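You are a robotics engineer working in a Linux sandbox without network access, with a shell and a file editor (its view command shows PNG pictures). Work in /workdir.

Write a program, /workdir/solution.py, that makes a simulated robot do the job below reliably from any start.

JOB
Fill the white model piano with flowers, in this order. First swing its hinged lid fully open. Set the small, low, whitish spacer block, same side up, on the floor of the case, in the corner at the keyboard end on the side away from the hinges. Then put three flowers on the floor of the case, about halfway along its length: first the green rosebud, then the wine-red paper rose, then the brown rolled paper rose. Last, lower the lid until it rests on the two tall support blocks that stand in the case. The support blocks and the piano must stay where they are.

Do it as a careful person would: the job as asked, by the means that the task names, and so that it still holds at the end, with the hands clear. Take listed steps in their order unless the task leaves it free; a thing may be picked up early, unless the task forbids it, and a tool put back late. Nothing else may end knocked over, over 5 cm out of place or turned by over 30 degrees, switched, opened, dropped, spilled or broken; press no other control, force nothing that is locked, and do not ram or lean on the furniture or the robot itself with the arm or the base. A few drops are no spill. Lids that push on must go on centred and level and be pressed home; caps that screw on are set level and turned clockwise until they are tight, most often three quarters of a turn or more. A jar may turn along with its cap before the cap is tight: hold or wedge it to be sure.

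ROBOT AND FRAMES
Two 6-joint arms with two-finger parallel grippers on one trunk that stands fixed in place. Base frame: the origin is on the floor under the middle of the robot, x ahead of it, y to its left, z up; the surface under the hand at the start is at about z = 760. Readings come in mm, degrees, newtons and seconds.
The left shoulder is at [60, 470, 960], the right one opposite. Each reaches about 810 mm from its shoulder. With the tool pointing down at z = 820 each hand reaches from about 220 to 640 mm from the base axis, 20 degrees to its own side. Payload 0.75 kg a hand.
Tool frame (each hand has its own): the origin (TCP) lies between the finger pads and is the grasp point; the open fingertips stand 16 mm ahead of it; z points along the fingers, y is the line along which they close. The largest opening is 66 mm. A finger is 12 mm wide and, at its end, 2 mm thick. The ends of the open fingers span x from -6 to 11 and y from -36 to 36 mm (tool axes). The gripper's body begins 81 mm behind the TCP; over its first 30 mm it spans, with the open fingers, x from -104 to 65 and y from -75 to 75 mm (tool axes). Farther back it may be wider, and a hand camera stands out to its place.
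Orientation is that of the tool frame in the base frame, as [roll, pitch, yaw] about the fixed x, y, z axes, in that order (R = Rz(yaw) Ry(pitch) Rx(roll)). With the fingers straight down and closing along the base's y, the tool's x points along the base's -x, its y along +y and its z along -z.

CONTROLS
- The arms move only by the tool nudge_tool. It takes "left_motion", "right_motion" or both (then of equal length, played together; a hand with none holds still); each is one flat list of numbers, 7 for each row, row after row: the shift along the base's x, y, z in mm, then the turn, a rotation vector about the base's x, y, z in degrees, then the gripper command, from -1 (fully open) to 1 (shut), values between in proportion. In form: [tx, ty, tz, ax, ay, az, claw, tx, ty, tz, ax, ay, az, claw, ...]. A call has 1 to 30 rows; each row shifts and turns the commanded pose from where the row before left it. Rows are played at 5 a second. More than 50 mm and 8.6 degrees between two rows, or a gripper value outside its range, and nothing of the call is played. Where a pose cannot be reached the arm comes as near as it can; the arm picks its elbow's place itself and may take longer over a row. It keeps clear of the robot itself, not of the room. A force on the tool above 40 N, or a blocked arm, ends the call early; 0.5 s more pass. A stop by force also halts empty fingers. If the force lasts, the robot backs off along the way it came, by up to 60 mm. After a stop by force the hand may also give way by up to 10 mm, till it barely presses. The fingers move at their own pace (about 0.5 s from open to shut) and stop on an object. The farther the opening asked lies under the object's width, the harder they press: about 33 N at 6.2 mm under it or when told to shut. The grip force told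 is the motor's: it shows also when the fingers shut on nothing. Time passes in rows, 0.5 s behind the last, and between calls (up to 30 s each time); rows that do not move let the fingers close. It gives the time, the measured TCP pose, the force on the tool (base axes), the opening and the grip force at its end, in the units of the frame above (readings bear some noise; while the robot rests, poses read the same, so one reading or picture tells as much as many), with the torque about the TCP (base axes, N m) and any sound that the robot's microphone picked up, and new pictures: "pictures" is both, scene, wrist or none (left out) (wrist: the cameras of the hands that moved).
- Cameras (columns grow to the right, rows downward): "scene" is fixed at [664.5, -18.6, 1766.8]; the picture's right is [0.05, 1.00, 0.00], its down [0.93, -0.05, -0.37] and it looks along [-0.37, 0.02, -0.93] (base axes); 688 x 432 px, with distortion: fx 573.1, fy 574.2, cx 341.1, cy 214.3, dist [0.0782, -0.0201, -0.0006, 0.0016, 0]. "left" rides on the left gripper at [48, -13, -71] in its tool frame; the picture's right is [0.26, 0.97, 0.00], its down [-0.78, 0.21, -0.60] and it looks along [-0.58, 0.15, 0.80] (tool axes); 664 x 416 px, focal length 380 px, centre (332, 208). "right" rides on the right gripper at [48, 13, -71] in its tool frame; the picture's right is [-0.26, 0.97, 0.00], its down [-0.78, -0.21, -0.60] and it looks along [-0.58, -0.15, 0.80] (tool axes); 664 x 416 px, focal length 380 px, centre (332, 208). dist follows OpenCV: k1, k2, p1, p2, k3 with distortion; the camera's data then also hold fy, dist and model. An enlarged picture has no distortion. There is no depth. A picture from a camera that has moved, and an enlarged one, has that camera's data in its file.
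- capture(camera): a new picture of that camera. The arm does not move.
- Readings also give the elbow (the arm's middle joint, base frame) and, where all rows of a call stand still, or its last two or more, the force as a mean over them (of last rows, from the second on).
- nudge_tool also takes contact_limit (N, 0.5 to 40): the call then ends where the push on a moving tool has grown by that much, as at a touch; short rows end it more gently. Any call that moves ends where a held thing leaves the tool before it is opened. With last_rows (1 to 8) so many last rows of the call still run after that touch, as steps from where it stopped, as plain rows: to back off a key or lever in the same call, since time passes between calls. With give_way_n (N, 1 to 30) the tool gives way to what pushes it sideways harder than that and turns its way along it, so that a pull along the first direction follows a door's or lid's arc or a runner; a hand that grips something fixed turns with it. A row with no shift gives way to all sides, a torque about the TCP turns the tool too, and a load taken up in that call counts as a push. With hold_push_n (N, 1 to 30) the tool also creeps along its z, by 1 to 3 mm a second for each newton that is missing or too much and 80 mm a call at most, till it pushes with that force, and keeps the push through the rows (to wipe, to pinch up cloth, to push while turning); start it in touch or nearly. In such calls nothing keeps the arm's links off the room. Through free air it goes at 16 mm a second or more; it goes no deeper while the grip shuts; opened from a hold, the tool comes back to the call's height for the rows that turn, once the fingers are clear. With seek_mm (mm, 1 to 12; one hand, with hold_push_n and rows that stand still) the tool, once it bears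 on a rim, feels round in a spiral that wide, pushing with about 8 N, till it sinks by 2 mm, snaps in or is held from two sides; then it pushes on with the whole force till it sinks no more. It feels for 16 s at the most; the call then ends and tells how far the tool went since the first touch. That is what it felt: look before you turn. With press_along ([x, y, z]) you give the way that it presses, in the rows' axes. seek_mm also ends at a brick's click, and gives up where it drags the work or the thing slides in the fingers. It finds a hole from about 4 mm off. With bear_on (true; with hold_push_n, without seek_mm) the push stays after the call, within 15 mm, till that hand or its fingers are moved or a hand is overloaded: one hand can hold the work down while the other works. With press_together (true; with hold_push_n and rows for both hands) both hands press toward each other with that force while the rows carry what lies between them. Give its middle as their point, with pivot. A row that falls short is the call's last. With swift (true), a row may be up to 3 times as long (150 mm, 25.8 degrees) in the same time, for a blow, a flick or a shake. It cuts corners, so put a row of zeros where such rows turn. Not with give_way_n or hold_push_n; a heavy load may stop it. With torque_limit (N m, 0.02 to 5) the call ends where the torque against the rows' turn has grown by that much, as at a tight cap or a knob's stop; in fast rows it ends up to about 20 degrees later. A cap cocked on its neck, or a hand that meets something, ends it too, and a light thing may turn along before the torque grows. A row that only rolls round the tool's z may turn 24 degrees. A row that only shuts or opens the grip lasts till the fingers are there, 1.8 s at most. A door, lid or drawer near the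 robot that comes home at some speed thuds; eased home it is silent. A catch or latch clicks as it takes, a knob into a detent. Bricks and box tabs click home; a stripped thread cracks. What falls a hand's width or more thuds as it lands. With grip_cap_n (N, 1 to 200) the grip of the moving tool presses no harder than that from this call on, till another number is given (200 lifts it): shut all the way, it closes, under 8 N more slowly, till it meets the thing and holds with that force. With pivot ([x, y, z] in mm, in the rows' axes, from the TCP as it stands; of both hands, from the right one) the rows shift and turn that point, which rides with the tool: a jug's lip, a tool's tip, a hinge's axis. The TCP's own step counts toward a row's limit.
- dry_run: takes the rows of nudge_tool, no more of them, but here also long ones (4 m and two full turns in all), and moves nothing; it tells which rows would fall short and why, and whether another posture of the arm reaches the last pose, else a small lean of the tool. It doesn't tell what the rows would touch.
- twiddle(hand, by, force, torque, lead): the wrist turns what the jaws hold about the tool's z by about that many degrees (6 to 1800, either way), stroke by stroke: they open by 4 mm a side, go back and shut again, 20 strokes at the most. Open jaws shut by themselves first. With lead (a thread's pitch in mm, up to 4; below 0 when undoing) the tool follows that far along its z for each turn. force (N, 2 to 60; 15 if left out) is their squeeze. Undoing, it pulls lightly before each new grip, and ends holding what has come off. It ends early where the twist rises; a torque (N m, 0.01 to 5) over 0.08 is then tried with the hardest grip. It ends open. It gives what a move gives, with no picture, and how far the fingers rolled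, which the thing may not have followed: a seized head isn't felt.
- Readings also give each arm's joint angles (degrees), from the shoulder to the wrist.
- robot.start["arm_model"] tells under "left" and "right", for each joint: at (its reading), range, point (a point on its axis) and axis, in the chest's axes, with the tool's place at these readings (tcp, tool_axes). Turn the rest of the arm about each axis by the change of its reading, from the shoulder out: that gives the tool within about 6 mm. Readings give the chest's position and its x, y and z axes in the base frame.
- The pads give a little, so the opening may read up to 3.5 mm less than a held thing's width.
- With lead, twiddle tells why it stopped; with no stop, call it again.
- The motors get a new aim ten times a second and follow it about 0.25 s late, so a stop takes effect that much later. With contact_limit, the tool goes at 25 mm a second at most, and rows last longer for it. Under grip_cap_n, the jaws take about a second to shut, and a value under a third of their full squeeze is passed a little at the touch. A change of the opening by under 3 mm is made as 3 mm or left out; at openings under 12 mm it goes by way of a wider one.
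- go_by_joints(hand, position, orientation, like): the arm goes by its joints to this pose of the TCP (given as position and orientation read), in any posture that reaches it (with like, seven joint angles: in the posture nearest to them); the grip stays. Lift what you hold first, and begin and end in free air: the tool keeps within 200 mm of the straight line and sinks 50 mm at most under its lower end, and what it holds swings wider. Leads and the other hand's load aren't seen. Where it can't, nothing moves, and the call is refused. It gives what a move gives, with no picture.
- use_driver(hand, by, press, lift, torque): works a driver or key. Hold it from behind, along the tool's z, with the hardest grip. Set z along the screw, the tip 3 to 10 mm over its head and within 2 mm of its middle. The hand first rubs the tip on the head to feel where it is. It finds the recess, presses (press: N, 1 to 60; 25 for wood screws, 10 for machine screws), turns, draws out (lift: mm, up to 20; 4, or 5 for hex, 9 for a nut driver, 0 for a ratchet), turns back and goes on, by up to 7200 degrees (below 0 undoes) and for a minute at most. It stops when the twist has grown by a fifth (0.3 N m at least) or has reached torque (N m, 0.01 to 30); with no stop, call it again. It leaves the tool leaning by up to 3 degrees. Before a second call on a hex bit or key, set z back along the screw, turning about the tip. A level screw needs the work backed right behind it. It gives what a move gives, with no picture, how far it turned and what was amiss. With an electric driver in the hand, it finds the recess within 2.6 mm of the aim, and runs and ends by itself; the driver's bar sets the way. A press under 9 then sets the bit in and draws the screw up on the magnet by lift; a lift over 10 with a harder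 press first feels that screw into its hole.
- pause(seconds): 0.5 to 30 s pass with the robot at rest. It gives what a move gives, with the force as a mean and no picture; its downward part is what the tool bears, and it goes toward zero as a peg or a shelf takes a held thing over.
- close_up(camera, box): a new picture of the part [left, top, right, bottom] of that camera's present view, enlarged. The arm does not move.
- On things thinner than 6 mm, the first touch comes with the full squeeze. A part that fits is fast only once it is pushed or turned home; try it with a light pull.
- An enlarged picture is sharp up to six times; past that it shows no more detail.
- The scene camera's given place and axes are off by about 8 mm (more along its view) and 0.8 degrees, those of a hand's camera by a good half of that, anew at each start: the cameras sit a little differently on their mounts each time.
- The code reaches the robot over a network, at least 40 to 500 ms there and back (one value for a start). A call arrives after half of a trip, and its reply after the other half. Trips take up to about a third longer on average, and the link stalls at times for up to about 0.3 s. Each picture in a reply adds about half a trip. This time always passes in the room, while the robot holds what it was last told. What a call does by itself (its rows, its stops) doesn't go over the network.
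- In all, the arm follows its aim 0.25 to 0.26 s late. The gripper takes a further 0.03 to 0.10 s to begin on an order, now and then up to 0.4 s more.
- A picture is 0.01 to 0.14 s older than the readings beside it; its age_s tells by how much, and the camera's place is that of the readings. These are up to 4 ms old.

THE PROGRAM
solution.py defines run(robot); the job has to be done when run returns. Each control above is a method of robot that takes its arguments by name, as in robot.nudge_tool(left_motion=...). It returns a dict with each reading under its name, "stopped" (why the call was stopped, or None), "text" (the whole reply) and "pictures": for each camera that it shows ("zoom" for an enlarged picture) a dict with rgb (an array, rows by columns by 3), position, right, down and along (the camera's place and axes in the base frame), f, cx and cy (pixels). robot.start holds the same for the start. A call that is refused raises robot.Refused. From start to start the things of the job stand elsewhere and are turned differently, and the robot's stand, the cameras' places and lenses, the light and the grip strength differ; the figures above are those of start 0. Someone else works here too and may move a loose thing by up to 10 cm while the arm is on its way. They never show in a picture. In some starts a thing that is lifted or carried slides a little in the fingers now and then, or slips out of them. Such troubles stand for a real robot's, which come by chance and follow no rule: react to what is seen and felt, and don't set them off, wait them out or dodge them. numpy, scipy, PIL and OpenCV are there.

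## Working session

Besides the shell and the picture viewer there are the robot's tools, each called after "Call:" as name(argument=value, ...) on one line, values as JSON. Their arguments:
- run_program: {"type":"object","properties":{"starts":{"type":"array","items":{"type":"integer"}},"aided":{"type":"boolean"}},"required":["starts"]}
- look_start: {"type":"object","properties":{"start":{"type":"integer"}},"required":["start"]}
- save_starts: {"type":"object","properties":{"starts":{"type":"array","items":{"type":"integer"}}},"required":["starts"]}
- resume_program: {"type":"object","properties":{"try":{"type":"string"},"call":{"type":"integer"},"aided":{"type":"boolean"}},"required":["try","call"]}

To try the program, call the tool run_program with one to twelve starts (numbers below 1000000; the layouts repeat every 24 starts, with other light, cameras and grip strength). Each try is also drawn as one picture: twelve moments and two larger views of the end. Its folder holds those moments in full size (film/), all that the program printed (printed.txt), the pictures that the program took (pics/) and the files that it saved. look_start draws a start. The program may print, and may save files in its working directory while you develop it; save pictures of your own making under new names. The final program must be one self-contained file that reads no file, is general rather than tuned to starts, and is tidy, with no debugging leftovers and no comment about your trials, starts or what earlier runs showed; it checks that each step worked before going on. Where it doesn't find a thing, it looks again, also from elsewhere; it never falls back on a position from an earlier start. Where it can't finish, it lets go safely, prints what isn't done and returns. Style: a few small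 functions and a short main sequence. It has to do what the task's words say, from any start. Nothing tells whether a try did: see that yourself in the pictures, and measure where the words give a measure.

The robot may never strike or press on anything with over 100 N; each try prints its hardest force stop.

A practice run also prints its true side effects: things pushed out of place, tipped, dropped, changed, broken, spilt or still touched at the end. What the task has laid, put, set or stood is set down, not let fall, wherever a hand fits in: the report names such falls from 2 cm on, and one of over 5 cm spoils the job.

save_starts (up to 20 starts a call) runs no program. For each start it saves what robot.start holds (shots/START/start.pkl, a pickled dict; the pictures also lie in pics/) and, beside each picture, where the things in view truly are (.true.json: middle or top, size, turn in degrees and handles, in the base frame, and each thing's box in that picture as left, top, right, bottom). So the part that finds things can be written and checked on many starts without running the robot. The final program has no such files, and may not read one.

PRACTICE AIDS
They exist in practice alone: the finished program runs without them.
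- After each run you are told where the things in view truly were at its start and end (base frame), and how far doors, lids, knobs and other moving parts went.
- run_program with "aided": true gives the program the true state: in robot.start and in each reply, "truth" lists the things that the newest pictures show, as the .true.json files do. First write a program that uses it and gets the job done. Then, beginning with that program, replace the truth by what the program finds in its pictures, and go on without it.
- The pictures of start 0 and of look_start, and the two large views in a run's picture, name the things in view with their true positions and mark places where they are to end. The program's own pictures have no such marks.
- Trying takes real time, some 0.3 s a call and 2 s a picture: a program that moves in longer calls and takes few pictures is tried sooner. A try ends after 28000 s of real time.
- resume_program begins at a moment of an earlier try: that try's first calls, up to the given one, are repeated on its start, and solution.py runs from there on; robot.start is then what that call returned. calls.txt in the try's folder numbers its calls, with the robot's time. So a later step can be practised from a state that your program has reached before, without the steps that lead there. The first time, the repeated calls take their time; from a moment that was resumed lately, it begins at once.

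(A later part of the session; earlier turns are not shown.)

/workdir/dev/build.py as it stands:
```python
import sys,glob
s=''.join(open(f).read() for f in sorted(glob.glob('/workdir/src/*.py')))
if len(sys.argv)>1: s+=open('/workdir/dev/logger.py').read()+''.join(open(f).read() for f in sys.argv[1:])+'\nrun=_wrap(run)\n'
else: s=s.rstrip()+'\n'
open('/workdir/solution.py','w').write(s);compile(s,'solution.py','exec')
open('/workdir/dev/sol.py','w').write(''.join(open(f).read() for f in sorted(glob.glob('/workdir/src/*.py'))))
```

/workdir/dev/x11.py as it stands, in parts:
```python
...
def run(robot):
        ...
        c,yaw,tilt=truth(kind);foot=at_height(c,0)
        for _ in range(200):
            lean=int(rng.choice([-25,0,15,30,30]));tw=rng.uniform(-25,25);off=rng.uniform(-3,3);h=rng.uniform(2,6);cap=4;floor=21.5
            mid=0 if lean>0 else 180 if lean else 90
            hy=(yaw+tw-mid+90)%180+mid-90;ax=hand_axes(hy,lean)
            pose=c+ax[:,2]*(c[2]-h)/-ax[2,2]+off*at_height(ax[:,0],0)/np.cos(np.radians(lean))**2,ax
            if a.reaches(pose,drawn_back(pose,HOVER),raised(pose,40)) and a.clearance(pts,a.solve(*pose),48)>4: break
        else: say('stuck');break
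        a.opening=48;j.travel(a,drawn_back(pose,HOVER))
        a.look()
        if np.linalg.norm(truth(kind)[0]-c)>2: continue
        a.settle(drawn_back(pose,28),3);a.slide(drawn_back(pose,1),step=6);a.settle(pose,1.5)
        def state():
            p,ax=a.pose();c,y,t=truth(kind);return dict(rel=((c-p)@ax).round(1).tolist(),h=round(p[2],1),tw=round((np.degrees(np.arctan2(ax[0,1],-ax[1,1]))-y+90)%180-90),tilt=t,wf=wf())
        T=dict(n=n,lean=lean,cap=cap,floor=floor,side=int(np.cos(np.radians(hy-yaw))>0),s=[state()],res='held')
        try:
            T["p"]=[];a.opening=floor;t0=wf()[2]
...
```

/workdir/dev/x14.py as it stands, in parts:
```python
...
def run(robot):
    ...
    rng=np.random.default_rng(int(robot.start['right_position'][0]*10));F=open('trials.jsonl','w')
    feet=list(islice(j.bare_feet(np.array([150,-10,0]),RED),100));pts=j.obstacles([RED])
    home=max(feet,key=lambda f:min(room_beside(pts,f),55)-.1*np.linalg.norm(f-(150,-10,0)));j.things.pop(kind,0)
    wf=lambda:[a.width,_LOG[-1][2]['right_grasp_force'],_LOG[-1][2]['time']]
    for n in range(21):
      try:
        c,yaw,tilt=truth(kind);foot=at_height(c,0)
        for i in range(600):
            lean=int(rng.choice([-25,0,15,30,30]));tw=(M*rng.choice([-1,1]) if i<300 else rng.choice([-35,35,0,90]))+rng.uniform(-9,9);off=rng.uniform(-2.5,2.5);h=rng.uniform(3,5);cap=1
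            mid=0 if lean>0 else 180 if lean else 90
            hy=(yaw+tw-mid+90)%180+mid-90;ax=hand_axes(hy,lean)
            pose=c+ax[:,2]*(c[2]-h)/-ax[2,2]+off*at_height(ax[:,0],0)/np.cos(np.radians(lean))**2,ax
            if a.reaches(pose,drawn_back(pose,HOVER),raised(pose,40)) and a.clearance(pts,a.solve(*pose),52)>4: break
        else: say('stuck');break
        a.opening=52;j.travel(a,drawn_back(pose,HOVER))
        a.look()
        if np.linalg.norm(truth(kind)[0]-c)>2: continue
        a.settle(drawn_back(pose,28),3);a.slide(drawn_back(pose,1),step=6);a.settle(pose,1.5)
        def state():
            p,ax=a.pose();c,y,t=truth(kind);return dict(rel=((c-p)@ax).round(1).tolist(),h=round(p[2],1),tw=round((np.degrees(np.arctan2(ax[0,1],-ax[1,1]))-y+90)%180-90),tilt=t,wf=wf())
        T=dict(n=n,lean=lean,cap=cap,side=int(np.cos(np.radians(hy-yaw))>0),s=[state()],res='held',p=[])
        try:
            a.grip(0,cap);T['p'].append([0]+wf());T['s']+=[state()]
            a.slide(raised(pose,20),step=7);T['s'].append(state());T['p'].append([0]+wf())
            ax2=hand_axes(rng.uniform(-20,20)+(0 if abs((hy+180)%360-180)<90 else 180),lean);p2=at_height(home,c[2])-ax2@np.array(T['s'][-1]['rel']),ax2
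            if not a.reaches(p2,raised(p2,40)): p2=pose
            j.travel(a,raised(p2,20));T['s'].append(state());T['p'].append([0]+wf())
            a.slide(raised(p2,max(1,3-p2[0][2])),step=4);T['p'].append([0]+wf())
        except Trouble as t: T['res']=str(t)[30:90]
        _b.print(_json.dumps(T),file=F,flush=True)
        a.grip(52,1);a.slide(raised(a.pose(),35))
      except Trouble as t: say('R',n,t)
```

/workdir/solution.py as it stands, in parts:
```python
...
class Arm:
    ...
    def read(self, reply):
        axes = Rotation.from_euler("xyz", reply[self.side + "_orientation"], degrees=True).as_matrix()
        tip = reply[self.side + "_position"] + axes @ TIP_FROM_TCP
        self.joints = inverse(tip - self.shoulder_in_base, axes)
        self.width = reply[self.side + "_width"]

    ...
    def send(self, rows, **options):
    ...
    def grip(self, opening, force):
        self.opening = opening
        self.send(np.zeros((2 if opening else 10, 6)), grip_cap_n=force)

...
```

```bash
cd /workdir; cat src/40_plan.py src/60_job.py
```

```text
# ---------------------------------------------------------------- planning

# A way to hold a thing at a foot: the hand's yaw, lean and opening, its pose and the room round it.
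Hold = namedtuple("Hold", "foot yaw lean opening pose room")


def best(options):
    """Of (merit, option) pairs, the option with the most merit; None if there is none."""
    return max(options, key=lambda pair: pair[0], default=(0, None))[1]


def raised(pose, height):
    return pose[0] + height * UP, pose[1]


def drawn_back(pose, distance):
    return pose[0] - distance * pose[1][:, 2], pose[1]


def holding(kind, foot, yaw, lean):
    """The hand's pose when it holds a thing that stands at this foot."""
    axes, middle = hand_axes(yaw, lean), kind.size[2] / 2
    tips = kind.tips + 3 * abs(np.sin(np.radians(lean)))
    return foot + middle * UP + axes[:, 2] * (middle - tips) / -axes[2, 2], axes


def room_beside(points, foot):
    around = points[(points[:, 2] > foot[2]) & (points[:, 2] < foot[2] + RIM)]
    return np.linalg.norm((around - foot)[:, :2], axis=1).min()


def goal_feet(kind):
    steps = sorted(4 * square_grid(1).reshape(-1, 2), key=np.linalg.norm)
    return at_height(np.add(kind.goal, steps), FLOOR)


def best_grasp(arm, points, thing, lean, straddle):
    """The best way to take a thing with this lean, the fingers wider than it by straddle; or None."""
    (length, width, _), options = thing.kind.size, []
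    for twist in range(0, 360, 90 if thing.kind is SPACER else 15):
        pose = holding(thing.kind, thing.foot, thing.yaw + twist, lean)
        if arm.reaches(pose, drawn_back(pose, HOVER), raised(pose, 20)):
            joints = arm.solve(*pose)
            opening = width + (length - width) * np.sin(np.radians(twist)) ** 2 + straddle
            sides = thing.foot + np.outer((-35, 35), pose[1][:, 1])
            bare = thing.foot[2] > 0 or arm.scene.top.holds(sides).all()
            room = min(arm.clearance(points, joints, opening), 2 * AMPLE if bare else AMPLE / 2)
            if thing.kind is RED:
                room /= 1 + ((opening - straddle - width) / 2.5) ** 2
            options.append((room - 0.5 * opening * (room > 3) + 40 * (room > 3) - 0.5 * abs(joints[5]),
                            Hold(thing.foot, thing.yaw + twist, lean, opening, pose, room)))
    return best(options)


def best_release(arm, points, kind, feet, lean, opening):
    """The roomiest way to set a thing down at one of these feet, the first if it can; or None."""
    merit, choice = -np.inf, None
    for foot in feet:
        beside = min(room_beside(points, foot) - kind.size[0] / 2 + 2, AMPLE)
        detour = 0.15 * np.linalg.norm(foot - feet[0])
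        square = kind is SPACER and foot[2] == FLOOR
        for yaw in (0, 5, -5) if square else sorted(range(-180, 180, 15), key=abs):
            pose = holding(kind, foot, yaw, lean)
            if beside - detour > merit and arm.reaches(pose, raised(pose, HOVER)):
                room = min(beside, arm.clearance(points, arm.solve(*pose), opening))
                if room - detour > merit:
                    merit, choice = room - detour, Hold(foot, yaw, lean, opening, pose, room)
    return choice


def plan_grasp(arm, points, thing, feet, room=-2):
    """The grasp from which the arm can best set the thing down upright at one of the feet; or None."""
    for straddle, least in ((20, 3), (10, -1)):
        options = []
        for lean in range(-35, 50, 5):
            grasp = best_grasp(arm, points, thing, lean, straddle)
            if grasp and grasp.room > least:
                release = best_release(arm, points, thing.kind, feet[:5], lean, grasp.opening - straddle + 7)
                if release and release.room > room:
                    merit = np.log(grasp.room + 2) + 1.5 * np.log(release.room + 3) - (lean / 45) ** 2
                    options.append((merit, grasp))
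        if options:
            return best(options)
    return None


def plan_route(arm, points, goal):
    """A path to the goal's joint angles on which the hand and its load stay clear."""
    def room(joints):
        load = np.linalg.norm(points - arm.pose(joints)[0], axis=1).min() - 20 if arm.load else np.inf
        return min(arm.clearance(points, joints, max(arm.opening, arm.width)), load)

    def clear(joints, margin):
        place = arm.pose(joints)[0]
        needed = min(margin, *(gap - 3 + 0.1 * np.linalg.norm(place - end) for end, gap in ends))
        return room(joints) > needed and place[2] > min(30, *(end[2] - 5 for end, _ in ends))

    def detours(joints):
        place, axes = arm.pose(joints)
        homeward = at_height(arm.shoulder - place, 0) / np.linalg.norm(arm.shoulder - place)
        stops = [arm.solve(at_height(place, z) + back * homeward, axes)
                 for z in (65, 115, 165, 215, 290) if z > place[2] - 25 for back in (0, z / 2)]
        return [joints] + [stop for stop in stops if stop is not None]

    def length(stops):
        return (np.abs(np.diff(stops, axis=0)) * (6, 6, 4, 2, 2, 1)).sum()

    ends = [(arm.pose(joints)[0], room(joints)) for joints in (arm.joints, goal)]
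    routes = sorted(((arm.joints, a, b, goal) for a in detours(arm.joints) for b in detours(goal)), key=length)
    for margin, extra in ((22, ()), (12, ()), (6, ()), (6, (arm.rest,)), (2, ())):
        for route in routes:
            stops = (*route[:2], *extra, *route[2:])
            path = [q for a, b in zip(stops, stops[1:]) if a is not b for q in swing(a, b)]
            if all(clear(q, margin) for q in path):
                return path
    raise Trouble(f"the {arm.side} arm has no clear way")


def round_lid(tilts, angle, gap=0.0, out=0.0):
    """The pose in which the open fingers have the lid's edge between them: one fingertip
    lies by gap under the lid, and out draws the hand off along the lid."""
    tilt = np.interp(angle, (LID_SHUT, LID_OPEN), tilts)
    slant = np.radians(90 - tilt - angle)
    radius = LID_WIDTH - 13 + LID_JAWS * min(0, np.sin(slant))
    under = gap + 13 * max(0, np.tan(slant - 0.11))
    middle = (radius + out - LID_JAWS / 2 * np.sin(slant), -64, LID_JAWS / 2 * np.cos(slant) - under)
    return HINGE + lid_axes(angle) @ middle, hand_axes(-90, 0, -tilt)


def lid_poses(arm):
    """round_lid with the tilts, at the shut and the open lid, that the arm reaches and that suit best."""
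    for tilts in product(range(LID_TILT, 25, -4), range(LID_TILT, 64, 2)):
        poses = partial(round_lid, tilts)
        if arm.reaches(*[poses(angle) for angle in np.linspace(LID_SHUT, LID_OPEN, 6)],
                       *[drawn_back(poses(angle, 6, 25), back) for angle in (LID_SHUT, LID_OPEN) for back in (0, 25)]):
            return poses
    raise Trouble("the lid is out of reach")


def way_round(start, end):
    """Stops that keep a load over the table, not over the piano, for as long as can be."""
    if start[2] > FLOOR:
        return []
    if end[2] > FLOOR:
        return [np.array([110, 0 if end[0] < 20 else end[1], end[2] + HOVER])]
    return [np.array([x, -150, end[2] + 20]) for x in (-135, -50, 35, 115) if start[0] - 30 < x < end[0] - 30]


# ---------------------------------------------------------------- the job

# What a hand holds: its kind, the hand's lean, and how far off the planned grasp it closed.
Load = namedtuple("Load", "kind lean offset")


class Job:
    """The robot with what it knows of the piano, the lid and the things."""

    def __init__(self, robot):
        self.robot, self.scene = robot, None
        self.main, self.helper = self.arms = Arm(robot, "right"), Arm(robot, "left")
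        self.lid, self.things, self.views = LID_SHUT, {}, []

    # ------------------------------------------------------------ moving

    def obstacles(self, but=()):
        stand = np.mgrid[196:197, -400:400:12, 835:896:20].reshape(3, -1).T
        return np.vstack([piano_points(self.lid), self.scene.base_place + stand @ self.scene.base_axes.T,
                          *[thing_points(thing) for thing in self.things.values() if thing.kind not in but]])

    def travel(self, arm, pose):
        goal = arm.solve(*pose)
        if goal is None:
            raise Trouble(f"the {arm.side} arm cannot reach its goal")
        self.views = []
        arm.follow(plan_route(arm, self.obstacles([arm.load.kind] if arm.load else ()), goal))

    def park(self, but=None):
        for arm in self.arms:
            if arm is not but and np.abs(arm.joints - arm.rest).max() > 0.1:
                self.travel(arm, arm.pose(arm.rest))

    def viewpoint(self, arm, spot, distance, twist=0):
        """A free pose from which the hand's camera shows the spot, or None."""
        yaw, points = np.degrees(np.arctan2(*(arm.shoulder - spot)[1::-1])) + twist, self.obstacles()
        for lean in (0, 15, 30, 45):
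            pose = drawn_back((spot, hand_axes(yaw, lean)), distance)
            if arm.reaches(pose) and arm.clearance(points, arm.solve(*pose), WIDEST) > 25:
                return pose
        return None

    def use(self, arm):
        """Make way for this arm. The first time, look at the table from several poses,
        to learn the arm's errors and its camera's place."""
        self.park(but=arm)
        if arm.calibrated:
            return
        views, spot = [arm.first_view()], np.array((165, 30, 0) if arm is self.main else (-200, -100, 0))
        arm.learn(views[0], arm.first_joints)
        for distance, twist in ((200, 0), (160, -45), (130, 40), (230, 70), (220, -70), (110, 0)):
            pose = self.viewpoint(arm, spot, distance, twist)
            if pose:
                self.travel(arm, pose)
                views.append(arm.look())
            if len(arm.sightings) >= 3 and arm.find_mount(views):
                arm.calibrated = True
                return
        raise Trouble(f"the {arm.side} hand does not find its own pose")

    # ------------------------------------------------------------ looking

    def survey(self):
        for arm in self.arms:
            arm.follow(swing(arm.joints, arm.rest))
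        self.scene = Scene(self.robot)
        for arm in self.arms:
            arm.enter(self.scene)
        self.scene.level([arm.first_view() for arm in self.arms])
        self.helper, self.main = sorted(self.arms, key=lambda arm: arm.shoulder[0])
        self.views = list(self.scene.tiles)
        for kind in KINDS:
            self.look_for(kind, self.spots())

    def spots(self):
        """Feet so close together that a look round each covers the table and the open case."""
        table = at_height(np.mgrid[-390:271:60, -210:211:60].reshape(2, -1).T, 0)
        case = at_height(np.mgrid[-45:76:60, -60:121:60].reshape(2, -1).T, FLOOR)
        return [*table[self.scene.top.holds(table * 0.85)], *(case if self.lid > 60 else ())]

    def match(self, view, kind, foot):
        """What is most like the thing near this foot: (likeness, Thing)."""
        def visible(points):
            over_ground = foot[2] > 0 or self.scene.top.holds(view.locate(view.project(points), 0))
            return in_sight(view, points, self.lid) & over_ground

        return (find_block if kind is SPACER else find_flower)(view, kind, foot, 32, visible)

    def scene_view(self, foot):
        """A close-up, taken since the arms last moved, with as much round the foot as the camera sees."""
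        around = foot + at_height(45 * square_grid(1), 0)
        around = around[self.scene.whole.shows(around)]
        for view in self.views:
            if view.shows(around).all():
                return view
        self.views.append(self.scene.look_at(foot))
        return self.views[-1]

    def look_for(self, kind, feet, least=0.4):
        """Look for a thing round these feet with the scene camera, and note where it is."""
        likeness, thing = max((self.match(self.scene_view(foot), kind, foot) for foot in feet),
                              key=lambda pair: pair[0])
        if likeness > least:
            self.things[kind] = thing
        return likeness > least

    def look_by_hand(self, kind):
        """Look for a thing with the hands' cameras, first where the scene camera cannot see."""
        last = self.things[kind].foot if kind in self.things else np.zeros(3)

        def effort(spot):
            hidden = 1 - in_sight(self.scene.whole, spot + at_height(20 * square_grid(1), 0), self.lid).mean()
            return np.linalg.norm(spot - last) - 200 * (0.2 < hidden)

        looked = []
        for spot in sorted(self.spots(), key=effort):
            arm = self.main if spot[0] > -60 or spot[2] else self.helper
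            if all(np.linalg.norm(spot - other) > 70 for other in looked) and len(looked) < 12:
                pose = self.viewpoint(arm, spot, 130) or self.viewpoint(arm, spot, 200)
                if pose:
                    self.use(arm)
                    arm.opening = WIDEST
                    self.travel(arm, pose)
                    looked.append(spot)
                    view = arm.look()
                    likeness, thing = max((self.match(view, kind, foot) for foot in self.spots()
                                           if np.linalg.norm(foot - spot) < 140), key=lambda pair: pair[0])
                    if likeness > 0.5:
                        self.things[kind] = thing
                        return True
        return False

    def find(self, kind):
        """Look where the things are now; for this one everywhere, if it is not where it was."""
        self.park()
        there = [thing.kind for thing in list(self.things.values()) if self.look_for(thing.kind, [thing.foot])]
        if not (kind in there or self.look_for(kind, self.spots()) or self.look_by_hand(kind)):
            raise Trouble(f"the {kind.name} was not found")
        return self.things[kind]

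    # ------------------------------------------------------------ carrying

    def close_in(self, arm, kind, feet):
        """Bring the open hand before the thing and look at it from there. Returns the grasp."""
        for _ in range(3):
            thing = self.things[kind]
            grasp = plan_grasp(arm, self.obstacles([kind]), thing, feet)
            if not grasp:
                raise Trouble(f"the {arm.side} hand has no room to take the {kind.name}")
            arm.opening = grasp.opening
            self.travel(arm, drawn_back(grasp.pose, HOVER))
            view = arm.look()
            likeness, seen = self.match(view, kind, thing.foot)
            if likeness < 0.35:
                break
            shift = seen.foot - thing.foot
            twist = (seen.yaw - thing.yaw + 45) % 90 - 45 if kind is SPACER else 0
            if np.linalg.norm(shift) < 8 and abs(twist) < 8:
                ray = (thing.foot - view.place) / np.linalg.norm(thing.foot - view.place)
                foot = thing.foot + at_height(shift - ray * (shift @ ray), 0)
                return grasp._replace(pose=holding(kind, foot, grasp.yaw + twist, grasp.lean))
            self.things[kind] = seen
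        raise Trouble(f"the {kind.name} is not where it was")

    def take(self, arm, kind, feet):
        grasp = self.close_in(arm, kind, feet)
        arm.settle(drawn_back(grasp.pose, 28), 2.5)
        arm.slide(drawn_back(grasp.pose, 1), step=6)
        arm.settle(grasp.pose, 1.3)
        offset = (arm.pose()[0] - grasp.pose[0]) @ grasp.pose[1] * (1, 0, 1)
        arm.load = Load(kind, grasp.lean, offset)
        arm.grip(0, kind.squeeze)
        check_load(arm)
        arm.slide(raised(grasp.pose, HOVER if grasp.foot[2] else 20), step=7)
        check_load(arm)

    def set_down(self, arm, feet):
        kind, lean, offset = arm.load
        points = self.obstacles([kind])
        release = best_release(arm, points, kind, feet, lean, arm.width + kind.parting)
        if not release or release.room < -4:
            raise Trouble(f"there is no room to set the {kind.name} down")
        axes = release.pose[1]
        pose = release.pose[0] + axes @ offset + UP, axes
        for place in way_round(arm.pose()[0], pose[0]):
            if arm.reaches((place, axes)) and arm.clearance(points, arm.solve(place, axes), arm.width) > AMPLE:
                self.travel(arm, (place, axes))
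                arm.look()
                check_load(arm)
        self.travel(arm, raised(pose, HOVER if release.foot[2] else 25))
        arm.settle(raised(pose, 30 if release.foot[2] else 15), 2)
        arm.slide(raised(pose, 6), step=6)
        arm.settle(raised(pose, 6), 1.5)
        arm.slide(pose, step=3)
        check_load(arm)
        arm.let_go()
        self.things[kind] = Thing(kind, release.foot, release.yaw)
        arm.slide(raised(pose, HOVER), step=7)

    def bare_feet(self, near, but):
        """Free places on the table, the nearest first."""
        feet, points = at_height(np.mgrid[-300:260:10, -200:150:5].reshape(2, -1).T, 0), self.obstacles([but])
        feet = feet[(self.scene.top.bare_round(feet) > 24) & ~inside(CASE, feet)]
        for foot in sorted(feet, key=lambda foot: np.linalg.norm(foot - near)):
            apart = [np.linalg.norm(thing.foot - foot) for thing in self.things.values() if thing.kind is not but]
            if room_beside(points, foot) > 29 and min(apart, default=99) > 55:
                yield foot

    def at_hand(self, thing):
        """Whether the scene camera will show the thing, and the main hand have room for it."""
        points = np.vstack([self.obstacles(KINDS[:KINDS.index(thing.kind) + 1]), piano_points(LID_OPEN)])
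        grasps = [best_grasp(self.main, points, thing, lean, 20) for lean in (25, -25)]
        return (any(grasp and grasp.room > 1.5 * AMPLE for grasp in grasps)
                and in_sight(self.scene.whole, thing.foot + at_height(12 * square_grid(1), 8), LID_SHUT).all())

    def bring_near(self, kind):
        """Have the helping hand set a thing down on the table where the main hand reaches it."""
        arm, thing = self.helper, self.things[kind]
        self.use(arm)
        points = self.obstacles([kind])
        feet = (foot for foot in self.bare_feet(thing.foot, kind)
                if foot[0] > 0 and np.linalg.norm(foot - arm.shoulder) < 730 and self.at_hand(thing._replace(foot=foot)))
        for foot in islice(feet, 0, 60, 3):
            if plan_grasp(arm, points, thing, [foot], room=5):
                self.take(arm, kind, [foot])
                self.set_down(arm, [foot])
                return
        raise Trouble(f"no hand reaches the {kind.name}")

    def gather(self):
        """While the lid is still down and out of the way, fetch what lies behind the piano."""
        for kind in KINDS:
            if self.find(kind).foot[0] < -10:
                self.bring_near(kind)

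    def put(self, kind):
        thing, feet = self.find(kind), goal_feet(kind)
        if not plan_grasp(self.main, self.obstacles([kind]), thing, feet):
            if in_place(thing):
                return
            self.bring_near(kind)
            self.find(kind)
        self.use(self.main)
        self.take(self.main, kind, feet)
        self.set_down(self.main, feet)
        if not in_place(self.find(kind)):
            raise Trouble(f"the {kind.name} is not in its place")

    # ------------------------------------------------------------ the lid

    def swing_lid(self, goal):
        arm = self.main
        self.use(arm)
        poses, expected = lid_poses(arm), self.lid
        arm.grip(LID_JAWS, 200)
        self.travel(arm, drawn_back(poses(expected, 6, 25), 25))
        arm.slide(poses(expected, 6, 25))
        self.see_lid(arm.look(), expected, 5)
        arm.settle(poses(expected, 6, 25), 2.5)
        arm.slide(poses(expected, 6), step=7)
        self.guide_lid(expected, goal)

    def guide_lid(self, start, goal):
        """With the lid between the fingers, ease it to the goal, leave it there and check it."""
        arm, poses = self.main, lid_poses(self.main)
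        end = min(goal, LID_OPEN - 1)
        pause = start + 0.75 * (end - start)
        arm.slide(*[poses(angle) for angle in np.linspace(start, pause, 28)])
        arm.look()
        arm.slide(*[poses(end + (pause - end) * rest ** 2) for rest in np.linspace(1, 0, 22)[1:]])
        arm.slide(poses(goal, 6), step=1)
        arm.slide(poses(goal, 6, 25), step=5)
        view = arm.look()
        arm.slide(drawn_back(poses(goal, 6, 25), 25))
        self.see_lid(view, goal, 2.5)

    def see_lid(self, view, expected, within):
        angle = lid_angle_in(view, expected)
        self.lid = expected if abs(angle - expected) <= within else float(np.clip(angle, LID_SHUT, LID_OPEN))
        if self.lid != expected:
            raise Trouble(f"the lid stands at {angle:.0f} degrees, not at {expected:.0f}")

    # ------------------------------------------------------------ troubles

    def free_hands(self):
        """After a trouble: lower the lid or set down what is held, and lift the open hands away."""
        for arm in self.arms if self.scene else ():
            place, axes = arm.pose()
            if arm.load and holds(arm):
                self.set_down(arm, list(islice(self.bare_feet(at_height(place, 0), arm.load.kind), 0, 200, 20)))
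            elif arm.opening == LID_JAWS and np.linalg.norm((place - HINGE)[::2]) < LID_WIDTH - 10:
                poses = lid_poses(arm)
                self.guide_lid(best((-np.linalg.norm(poses(angle)[0] - place), angle)
                                    for angle in np.arange(LID_SHUT, LID_OPEN)), LID_SHUT)
            elif place[2] < 150:
                if arm.load:
                    level = FLOOR if inside(CASE, place) else 0
                    self.things[arm.load.kind] = Thing(arm.load.kind, at_height(place, level), 0)
                    arm.let_go()
                arm.slide(drawn_back((place, axes), 30))

    def attempt(self, step, tries=6):
        """Do a step, and again after each trouble. Returns whether it worked."""
        for action in [step] + [self.free_hands, step] * (tries - 1):
            try:
                action()
                if action is step:
                    return True
            except (Trouble, self.robot.Refused) as trouble:
                print("Trouble:", trouble)
        return False


def holds(arm):
    length, width, height = arm.load.kind.size
    return 0.5 * width < arm.width < length + 4


def check_load(arm):
    if not holds(arm):
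        raise Trouble(f"the {arm.load.kind.name} is not in the {arm.side} hand")


def run(robot):
    job = Job(robot)
    steps = [("find the piano", job.survey),
             ("bring the things within reach", job.gather),
             ("open the lid", partial(job.swing_lid, LID_OPEN)),
             *[(f"set the {kind.name} in the case", partial(job.put, kind)) for kind in KINDS],
             ("lower the lid", partial(job.swing_lid, LID_SHUT))]
    while steps and job.attempt(steps[0][1]):
        steps.pop(0)
    if steps:
        job.attempt(job.free_hands, 2)
        print("Not done:", "; ".join(name for name, _ in steps))
    if job.scene:
        job.attempt(job.park, 2)
```

```bash
cd /workdir/dev; cat r7.py; python3 r7.py '039*' | cut -c1-170 | head -180
```

```text
import json,glob,sys,numpy as np
for d in sorted(glob.glob('../runs/'+sys.argv[1])):
    T=[json.loads(l) for l in open(d+'/trials.jsonl')];print(d[8:],end=' ')
    for t in T:
        a,b=t['s'][0],t['s'][min(1,len(t['s'])-1)]
        print(f"{abs(a['tw'])}>{abs(b['tw'])}:{min([p[1] for p in t['p']]or[0]):.0f}/{np.mean([p[2] for p in t['p'][1:]]or[0]):.1f}"+('' if t['res']=='held' else 'LOST'),end=' ')
    print()
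039_start28 81>57:24/1.3 37>36:23/1.9 39>35:20/3.0 39>34:20/2.8 84>82:32/1.2 84>83:22/3.2 87>89:0/0.1 86>88:29/2.3 83>83:33/1.4 89>85:32/1.6 81>57:19/3.4 84>84:32/1.3 87>
039_start29 89>88:27/2.9 88>87:30/1.4 84>83:29/1.6 86>86:32/0.8 89>89:32/0.7 83>83:26/3.0 89>89:25/3.6 87>86:26/3.1 86>59:21/2.3 82>82:24/3.5 82>55:21/2.4 38>36:24/0.0LOS
039_start37 
039_start41 32>31:24/0.6 41>36:24/0.5 40>38:22/3.0 34>32:22/2.1 37>35:21/2.8 37>36:20/3.1 40>39:23/2.5 43>41:22/2.6 40>39:24/2.1 43>41:22/3.3 27>27:24/1.1 30>31:21/2.5 42
039_start42 82>80:26/3.1 87>88:29/2.0 83>83:27/3.0 82>82:29/1.8 87>86:32/1.3 85>70:23/0.0LOST 8>9:25/0.0LOST 32>29:23/1.9 34>33:21/3.1 36>34:24/1.4 39>35:24/0.8 36>33:21/
039_start53 89>87:29/3.2 86>86:34/0.7 86>86:32/1.5 86>85:32/1.6 82>14:0/0.0 83>83:32/1.4 30>29:24/0.6 82>59:21/3.5 87>87:32/1.5 84>84:0/0.0LOST 85>85:0/0.0LOST 33>33:25/0
039_start61 29>29:19/3.4 32>33:20/2.5 26>25:21/2.9 29>27:20/2.2 42>32:19/3.1 33>31:25/0.9 31>30:16/3.4 42>38:24/0.8 36>34:19/1.4 36>33:17/2.4 31>31:20/1.1 32>29:22/1.6 32
039_start66 44>39:23/1.7 39>35:22/1.9 40>36:22/2.1 35>33:27/0.5 39>38:23/2.2 30>29:22/2.1 35>36:24/0.8 27>26:20/3.4 40>35:22/1.8 38>35:21/2.6 30>30:27/0.6 41>35:19/3.8 34
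```

```bash
cd /workdir/dev; python3 r7.py '039*'; cat r8.py
```

```text
039_start28 81>57:24/1.3 37>36:23/1.9 39>35:20/3.0 39>34:20/2.8 84>82:32/1.2 84>83:22/3.2 87>89:0/0.1 86>88:29/2.3 83>83:33/1.4 89>85:32/1.6 81>57:19/3.4 84>84:32/1.3 87>88:31/1.5 87>86:32/1.0 83>56:24/0.9 86>23:0/0.0 28>27:20/3.0 43>40:19/3.2 42>41:20/2.8 34>32:22/0.9 29>29:22/1.7 
039_start29 89>88:27/2.9 88>87:30/1.4 84>83:29/1.6 86>86:32/0.8 89>89:32/0.7 83>83:26/3.0 89>89:25/3.6 87>86:26/3.1 86>59:21/2.3 82>82:24/3.5 82>55:21/2.4 38>36:24/0.0LOST 33>33:19/3.8 82>80:29/1.7 1>1:24/0.7 29>28:21/1.7 4>5:24/0.8 26>26:20/2.8 82>82:24/3.5 81>81:27/1.2 81>81:29/0.8 
039_start37 
039_start41 32>31:24/0.6 41>36:24/0.5 40>38:22/3.0 34>32:22/2.1 37>35:21/2.8 37>36:20/3.1 40>39:23/2.5 43>41:22/2.6 40>39:24/2.1 43>41:22/3.3 27>27:24/1.1 30>31:21/2.5 42>41:24/2.0 36>36:22/1.9 32>32:24/0.9 41>35:22/0.6 43>32:24/0.8 31>31:20/3.3 31>33:20/3.2 35>34:22/0.7 
039_start42 82>80:26/3.1 87>88:29/2.0 83>83:27/3.0 82>82:29/1.8 87>86:32/1.3 85>70:23/0.0LOST 8>9:25/0.0LOST 32>29:23/1.9 34>33:21/3.1 36>34:24/1.4 39>35:24/0.8 36>33:21/2.3 39>31:21/2.4 38>37:0/13.0 90>89:26/3.1 86>84:26/3.0 85>83:26/2.7 86>55:21/2.2 41>39:22/1.1 38>38:23/1.1 43>35:21/3.1 
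039_start53 89>87:29/3.2 86>86:34/0.7 86>86:32/1.5 86>85:32/1.6 82>14:0/0.0 83>83:32/1.4 30>29:24/0.6 82>59:21/3.5 87>87:32/1.5 84>84:0/0.0LOST 85>85:0/0.0LOST 33>33:25/0.9 34>33:25/0.9 7>7:23/2.3 8>8:22/2.2 41>41:20/3.3 37>37:22/2.7 40>39:24/1.5 4>4:21/2.8 43>43:24/1.1 7>7:21/2.2 
039_start61 29>29:19/3.4 32>33:20/2.5 26>25:21/2.9 29>27:20/2.2 42>32:19/3.1 33>31:25/0.9 31>30:16/3.4 42>38:24/0.8 36>34:19/1.4 36>33:17/2.4 31>31:20/1.1 32>29:22/1.6 32>31:24/0.6 35>32:23/1.4 27>25:24/0.6 38>34:19/1.1 41>32:18/1.3 41>38:21/3.2 42>38:23/1.9 37>34:18/2.3 42>38:20/3.4 
039_start66 44>39:23/1.7 39>35:22/1.9 40>36:22/2.1 35>33:27/0.5 39>38:23/2.2 30>29:22/2.1 35>36:24/0.8 27>26:20/3.4 40>35:22/1.8 38>35:21/2.6 30>30:27/0.6 41>35:19/3.8 34>32:18/2.4 41>36:21/1.5 32>32:18/3.2 43>39:25/0.7 43>33:22/0.4 27>26:22/0.6 43>37:18/3.5 31>32:19/2.8 32>30:21/2.9 
import json,glob,sys,cv2,numpy as np
d=glob.glob('../runs/'+sys.argv[1])[0];T=[json.loads(l) for l in open(d+'/trials.jsonl')]
P=sorted(glob.glob(d+'/pics/*right.png'))[-23*len(T):]
def edge(p):
    g=cv2.GaussianBlur(cv2.imread(p)[255:285].astype(np.float32).mean(2),(0,0),1.2);d=np.gradient(g,axis=1)
    return np.median(np.argmin(d[:,340:620],1)+340-np.argmax(d[:,150:310],1)-150)
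E=np.reshape([edge(p) for p in P],(-1,23));wf=[t[3][-1] for t in T]
c=np.polyfit(np.r_[E[:,-1],E[:,0]],np.r_[wf,[t[1] for t in T]],1);print(c,np.std(np.polyval(c,E[:,-1])-wf))
for t,e in zip(T,E):
    W=list(np.polyval(c,e[1:]).round(1))
    while len(W)>2 and abs(W[-2]-W[-1])<.35 and abs(W[-3]-W[-1])<.35: W.pop(-2)
    print('c',t[0],t[1],'|',*W,'F',t[4])
```

```bash
cd /workdir/dev; ls -d ../runs/038*; sed -n '/def run/,$p' x13.py | head -50; for d in ../runs/038*; do echo $d; python3 r8.py $(basename $d) | cut -c1-150; done
```

```text
../runs/038_start37
def run(robot):
    j=Job(robot);j.survey();a=j.main;j.use(a);kind=RED
    rng=np.random.default_rng(int(abs(truth(RED)[0][0])*100));F=open('trials.jsonl','w')
    feet=list(islice(j.bare_feet(np.array([135,-30,0]),RED),60));pts=j.obstacles([RED])
    home=max(feet,key=lambda f:min(room_beside(pts,f),50)-.1*np.linalg.norm(f-(135,-30,0)));j.things.pop(kind,0)
    wf=lambda:[a.width,_LOG[-1][2]['right_grasp_force'],_LOG[-1][2]['time']]
    for n in range(20):
      try:
        c,yaw,tilt=truth(kind);foot=at_height(c,0)
        for _ in range(200):
            lean=int(rng.choice([-25,0,15,30,30]));tw=90+rng.uniform(-20,20);off=rng.uniform(-3,3);h=rng.uniform(2,6);cap=1;floor=0
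            mid=0 if lean>0 else 180 if lean else 90
            hy=(yaw+tw-mid+90)%180+mid-90;ax=hand_axes(hy,lean)
            pose=c+ax[:,2]*(c[2]-h)/-ax[2,2]+off*at_height(ax[:,0],0)/np.cos(np.radians(lean))**2,ax
            if a.reaches(pose,drawn_back(pose,HOVER),raised(pose,40)) and a.clearance(pts,a.solve(*pose),56)>4: break
        else: say('stuck');break
        a.opening=56;j.travel(a,drawn_back(pose,HOVER))
        a.look()
        if np.linalg.norm(truth(kind)[0]-c)>2: continue
        a.settle(drawn_back(pose,28),3);a.slide(drawn_back(pose,1),step=6);a.settle(pose,1.5)
        def state():
            p,ax=a.pose();c,y,t=truth(kind);return dict(rel=((c-p)@ax).round(1).tolist(),h=round(p[2],1),tw=round((np.degrees(np.arctan2(ax[0,1],-ax[1,1]))-y+90)%180-90),tilt=t,wf=wf())
        T=dict(n=n,lean=lean,cap=cap,floor=floor,side=int(np.cos(np.radians(hy-yaw))>0),s=[state()],res='held')
        try:
            T["p"]=[];a.opening=floor;t0=wf()[2]
            for i in range(6):
                a.send(np.array([[0]*5+[.2*(-1)**i]]),**({} if i else dict(grip_cap_n=cap)));T['p'].append([round(wf()[2]-t0,1)]+wf())
            T['s']+=[state()]*4
            a.slide(raised(pose,12),step=7);T['s'].append(state())
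            y2=(rng.uniform(-25,25)+(hy-truth(kind)[1]+90)%180-90)+(0 if abs((hy+180)%360-180)<90 else 180)
            ax2=hand_axes(y2,lean);p2=at_height(home,c[2])-ax2@np.array(T['s'][-1]['rel']),ax2
            if not a.reaches(p2,raised(p2,40)) or abs(a.solve(*p2)[5]-a.joints[5])>2: p2=pose
            a.slide(raised(p2,12),step=4);T['s'].append(state())
            a.slide(raised(p2,max(1,3-p2[0][2])),step=4)
        except Trouble as t: T['res']=str(t)[30:90]
        _b.print(_json.dumps(T),file=F,flush=True)
        a.grip(56,4);a.slide(raised(a.pose(),35))
      except Trouble as t: say('R',n,t)
../runs/038_start37
[0.13450007 3.06071978] 0.7719389387758533
c 1 45.1 | 25.8 25.4 25.0 24.8 F 0.6
c 1 42.5 | 28.9 26.7 25.3 25.1 24.8 24.8 24.8 23.6 23.7 22.9 22.4 21.2 20.7 20.5 20.0 20.3 20.5 F 3.7
c 2 42.0 | 24.2 23.6 22.7 22.4 21.8 21.4 21.2 20.3 20.3 20.1 19.7 19.9 20.1 F 3.1
c 4 41.5 | 24.2 23.5 23.0 22.7 22.4 21.9 21.1 21.2 20.3 20.3 19.6 19.9 F 3.6
c 1 44.2 | 39.8 27.9 26.0 23.9 23.2 22.4 22.1 21.2 21.2 F 2.0
c 1 45.1 | 23.6 23.2 23.0 22.7 22.7 22.7 22.7 22.7 22.7 22.7 22.7 22.7 22.7 22.7 22.7 22.7 22.7 22.7 22.7 22.7 22.7 22.2 F 2.1
c 2 43.9 | 21.8 21.8 21.3 20.5 20.3 19.9 19.7 F 3.9
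c 4 43.9 | 39.7 27.8 25.8 23.7 23.0 22.4 22.1 21.5 21.2 20.3 20.3 19.4 19.7 F 3.4
c 1 43.9 | 23.5 22.7 21.8 21.4 20.9 20.9 19.9 19.5 19.7 19.5 19.7 19.9 F 3.1
c 1 45.1 | 23.6 23.2 23.0 22.7 22.7 22.7 22.7 22.7 22.7 21.8 21.5 21.2 20.5 20.6 19.9 19.7 F 3.9
c 2 43.9 | 25.5 23.8 22.9 22.2 22.0 21.2 20.8 20.5 F 2.5
c 4 42.0 | 23.0 22.8 22.2 21.8 20.9 20.9 20.6 20.3 F 2.6
c 1 44.6 | 29.1 28.3 26.2 24.2 23.2 22.7 22.4 F 1.0
c 1 42.0 | 23.2 22.7 22.5 F 1.1
c 2 44.4 | 23.0 22.4 22.4 22.3 21.5 21.2 20.3 20.5 20.1 20.1 F 2.3
c 4 42.5 | 23.2 22.6 22.0 21.1 21.1 20.5 20.2 F 2.6
```

```bash
cd /workdir/dev; python3 - <<'E'
s=open('x14.py').read()
s=s.replace("tw=(M*rng.choice([-1,1]) if i<300 else rng.choice([-35,35,0,90]))+rng.uniform(-9,9);off=rng.uniform(-2.5,2.5);h=rng.uniform(3,5)","tw=rng.uniform(-30,30) if i<300 else rng.uniform(-90,90);off=rng.uniform(-2.5,2.5);h=rng.uniform(3,7)")
s=s.replace("52)>4: break","48)>(4 if i<450 else 0): break").replace("a.opening=52","a.opening=48").replace("a.grip(52,1)","a.grip(48,1)")
s=s.replace("a.grip(0,cap);T['p']","""T['q']=[]
            def poll(n,**k):
                t0=wf()[2];a.send(np.array([[0]*5+[.2*(-1)**i] for i in range(n)]),**k);r=wf();T['q'][-1].append([round(r[2]-t0-.2*n-.5,2)]+r[:2]);return r[1]
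            for k in range(10):
                T['q'].append([]);a.opening=0
                if poll(4 if k==0 else 3,grip_cap_n=cap)<4.5 and poll(1)<4.5: break
                a.opening=a.width+12+rng.uniform(0,3);poll(2);poll(8)
            T['p']""")
open('x15.py','w').write(s)
open('r9.py','w').write('''import json,glob,sys,numpy as np
for d in sorted(glob.glob('../runs/'+sys.argv[1])):
    T=[json.loads(l) for l in open(d+'/trials.jsonl')];print(d[8:],'link',np.median([p[0] for t in T for q in t['q'] for p in q] or [0]))
    for t in T[:int(sys.argv[2])]:
        a,b=t['s'][0],t['s'][min(1,len(t['s'])-1)]
        print(f"tw{abs(a['tw'])} h{a['h']:.0f}",' | '.join(' '.join(f'{p[1]:.1f}/{p[2]:.1f}' for p in q if p[1]<31) for q in t['q']),'=>',' '.join(f'{p[1]:.1f}/{p[2]:.1f}' for p in t['p'][-1:]),'' if t['res']=='held' else t['res'][:25])
''')
E
cd ..; python3 dev/build.py dev/x15.py; python3 -c "import ast;ast.parse(open('solution.py').read())"
```

```text
(no output)
```

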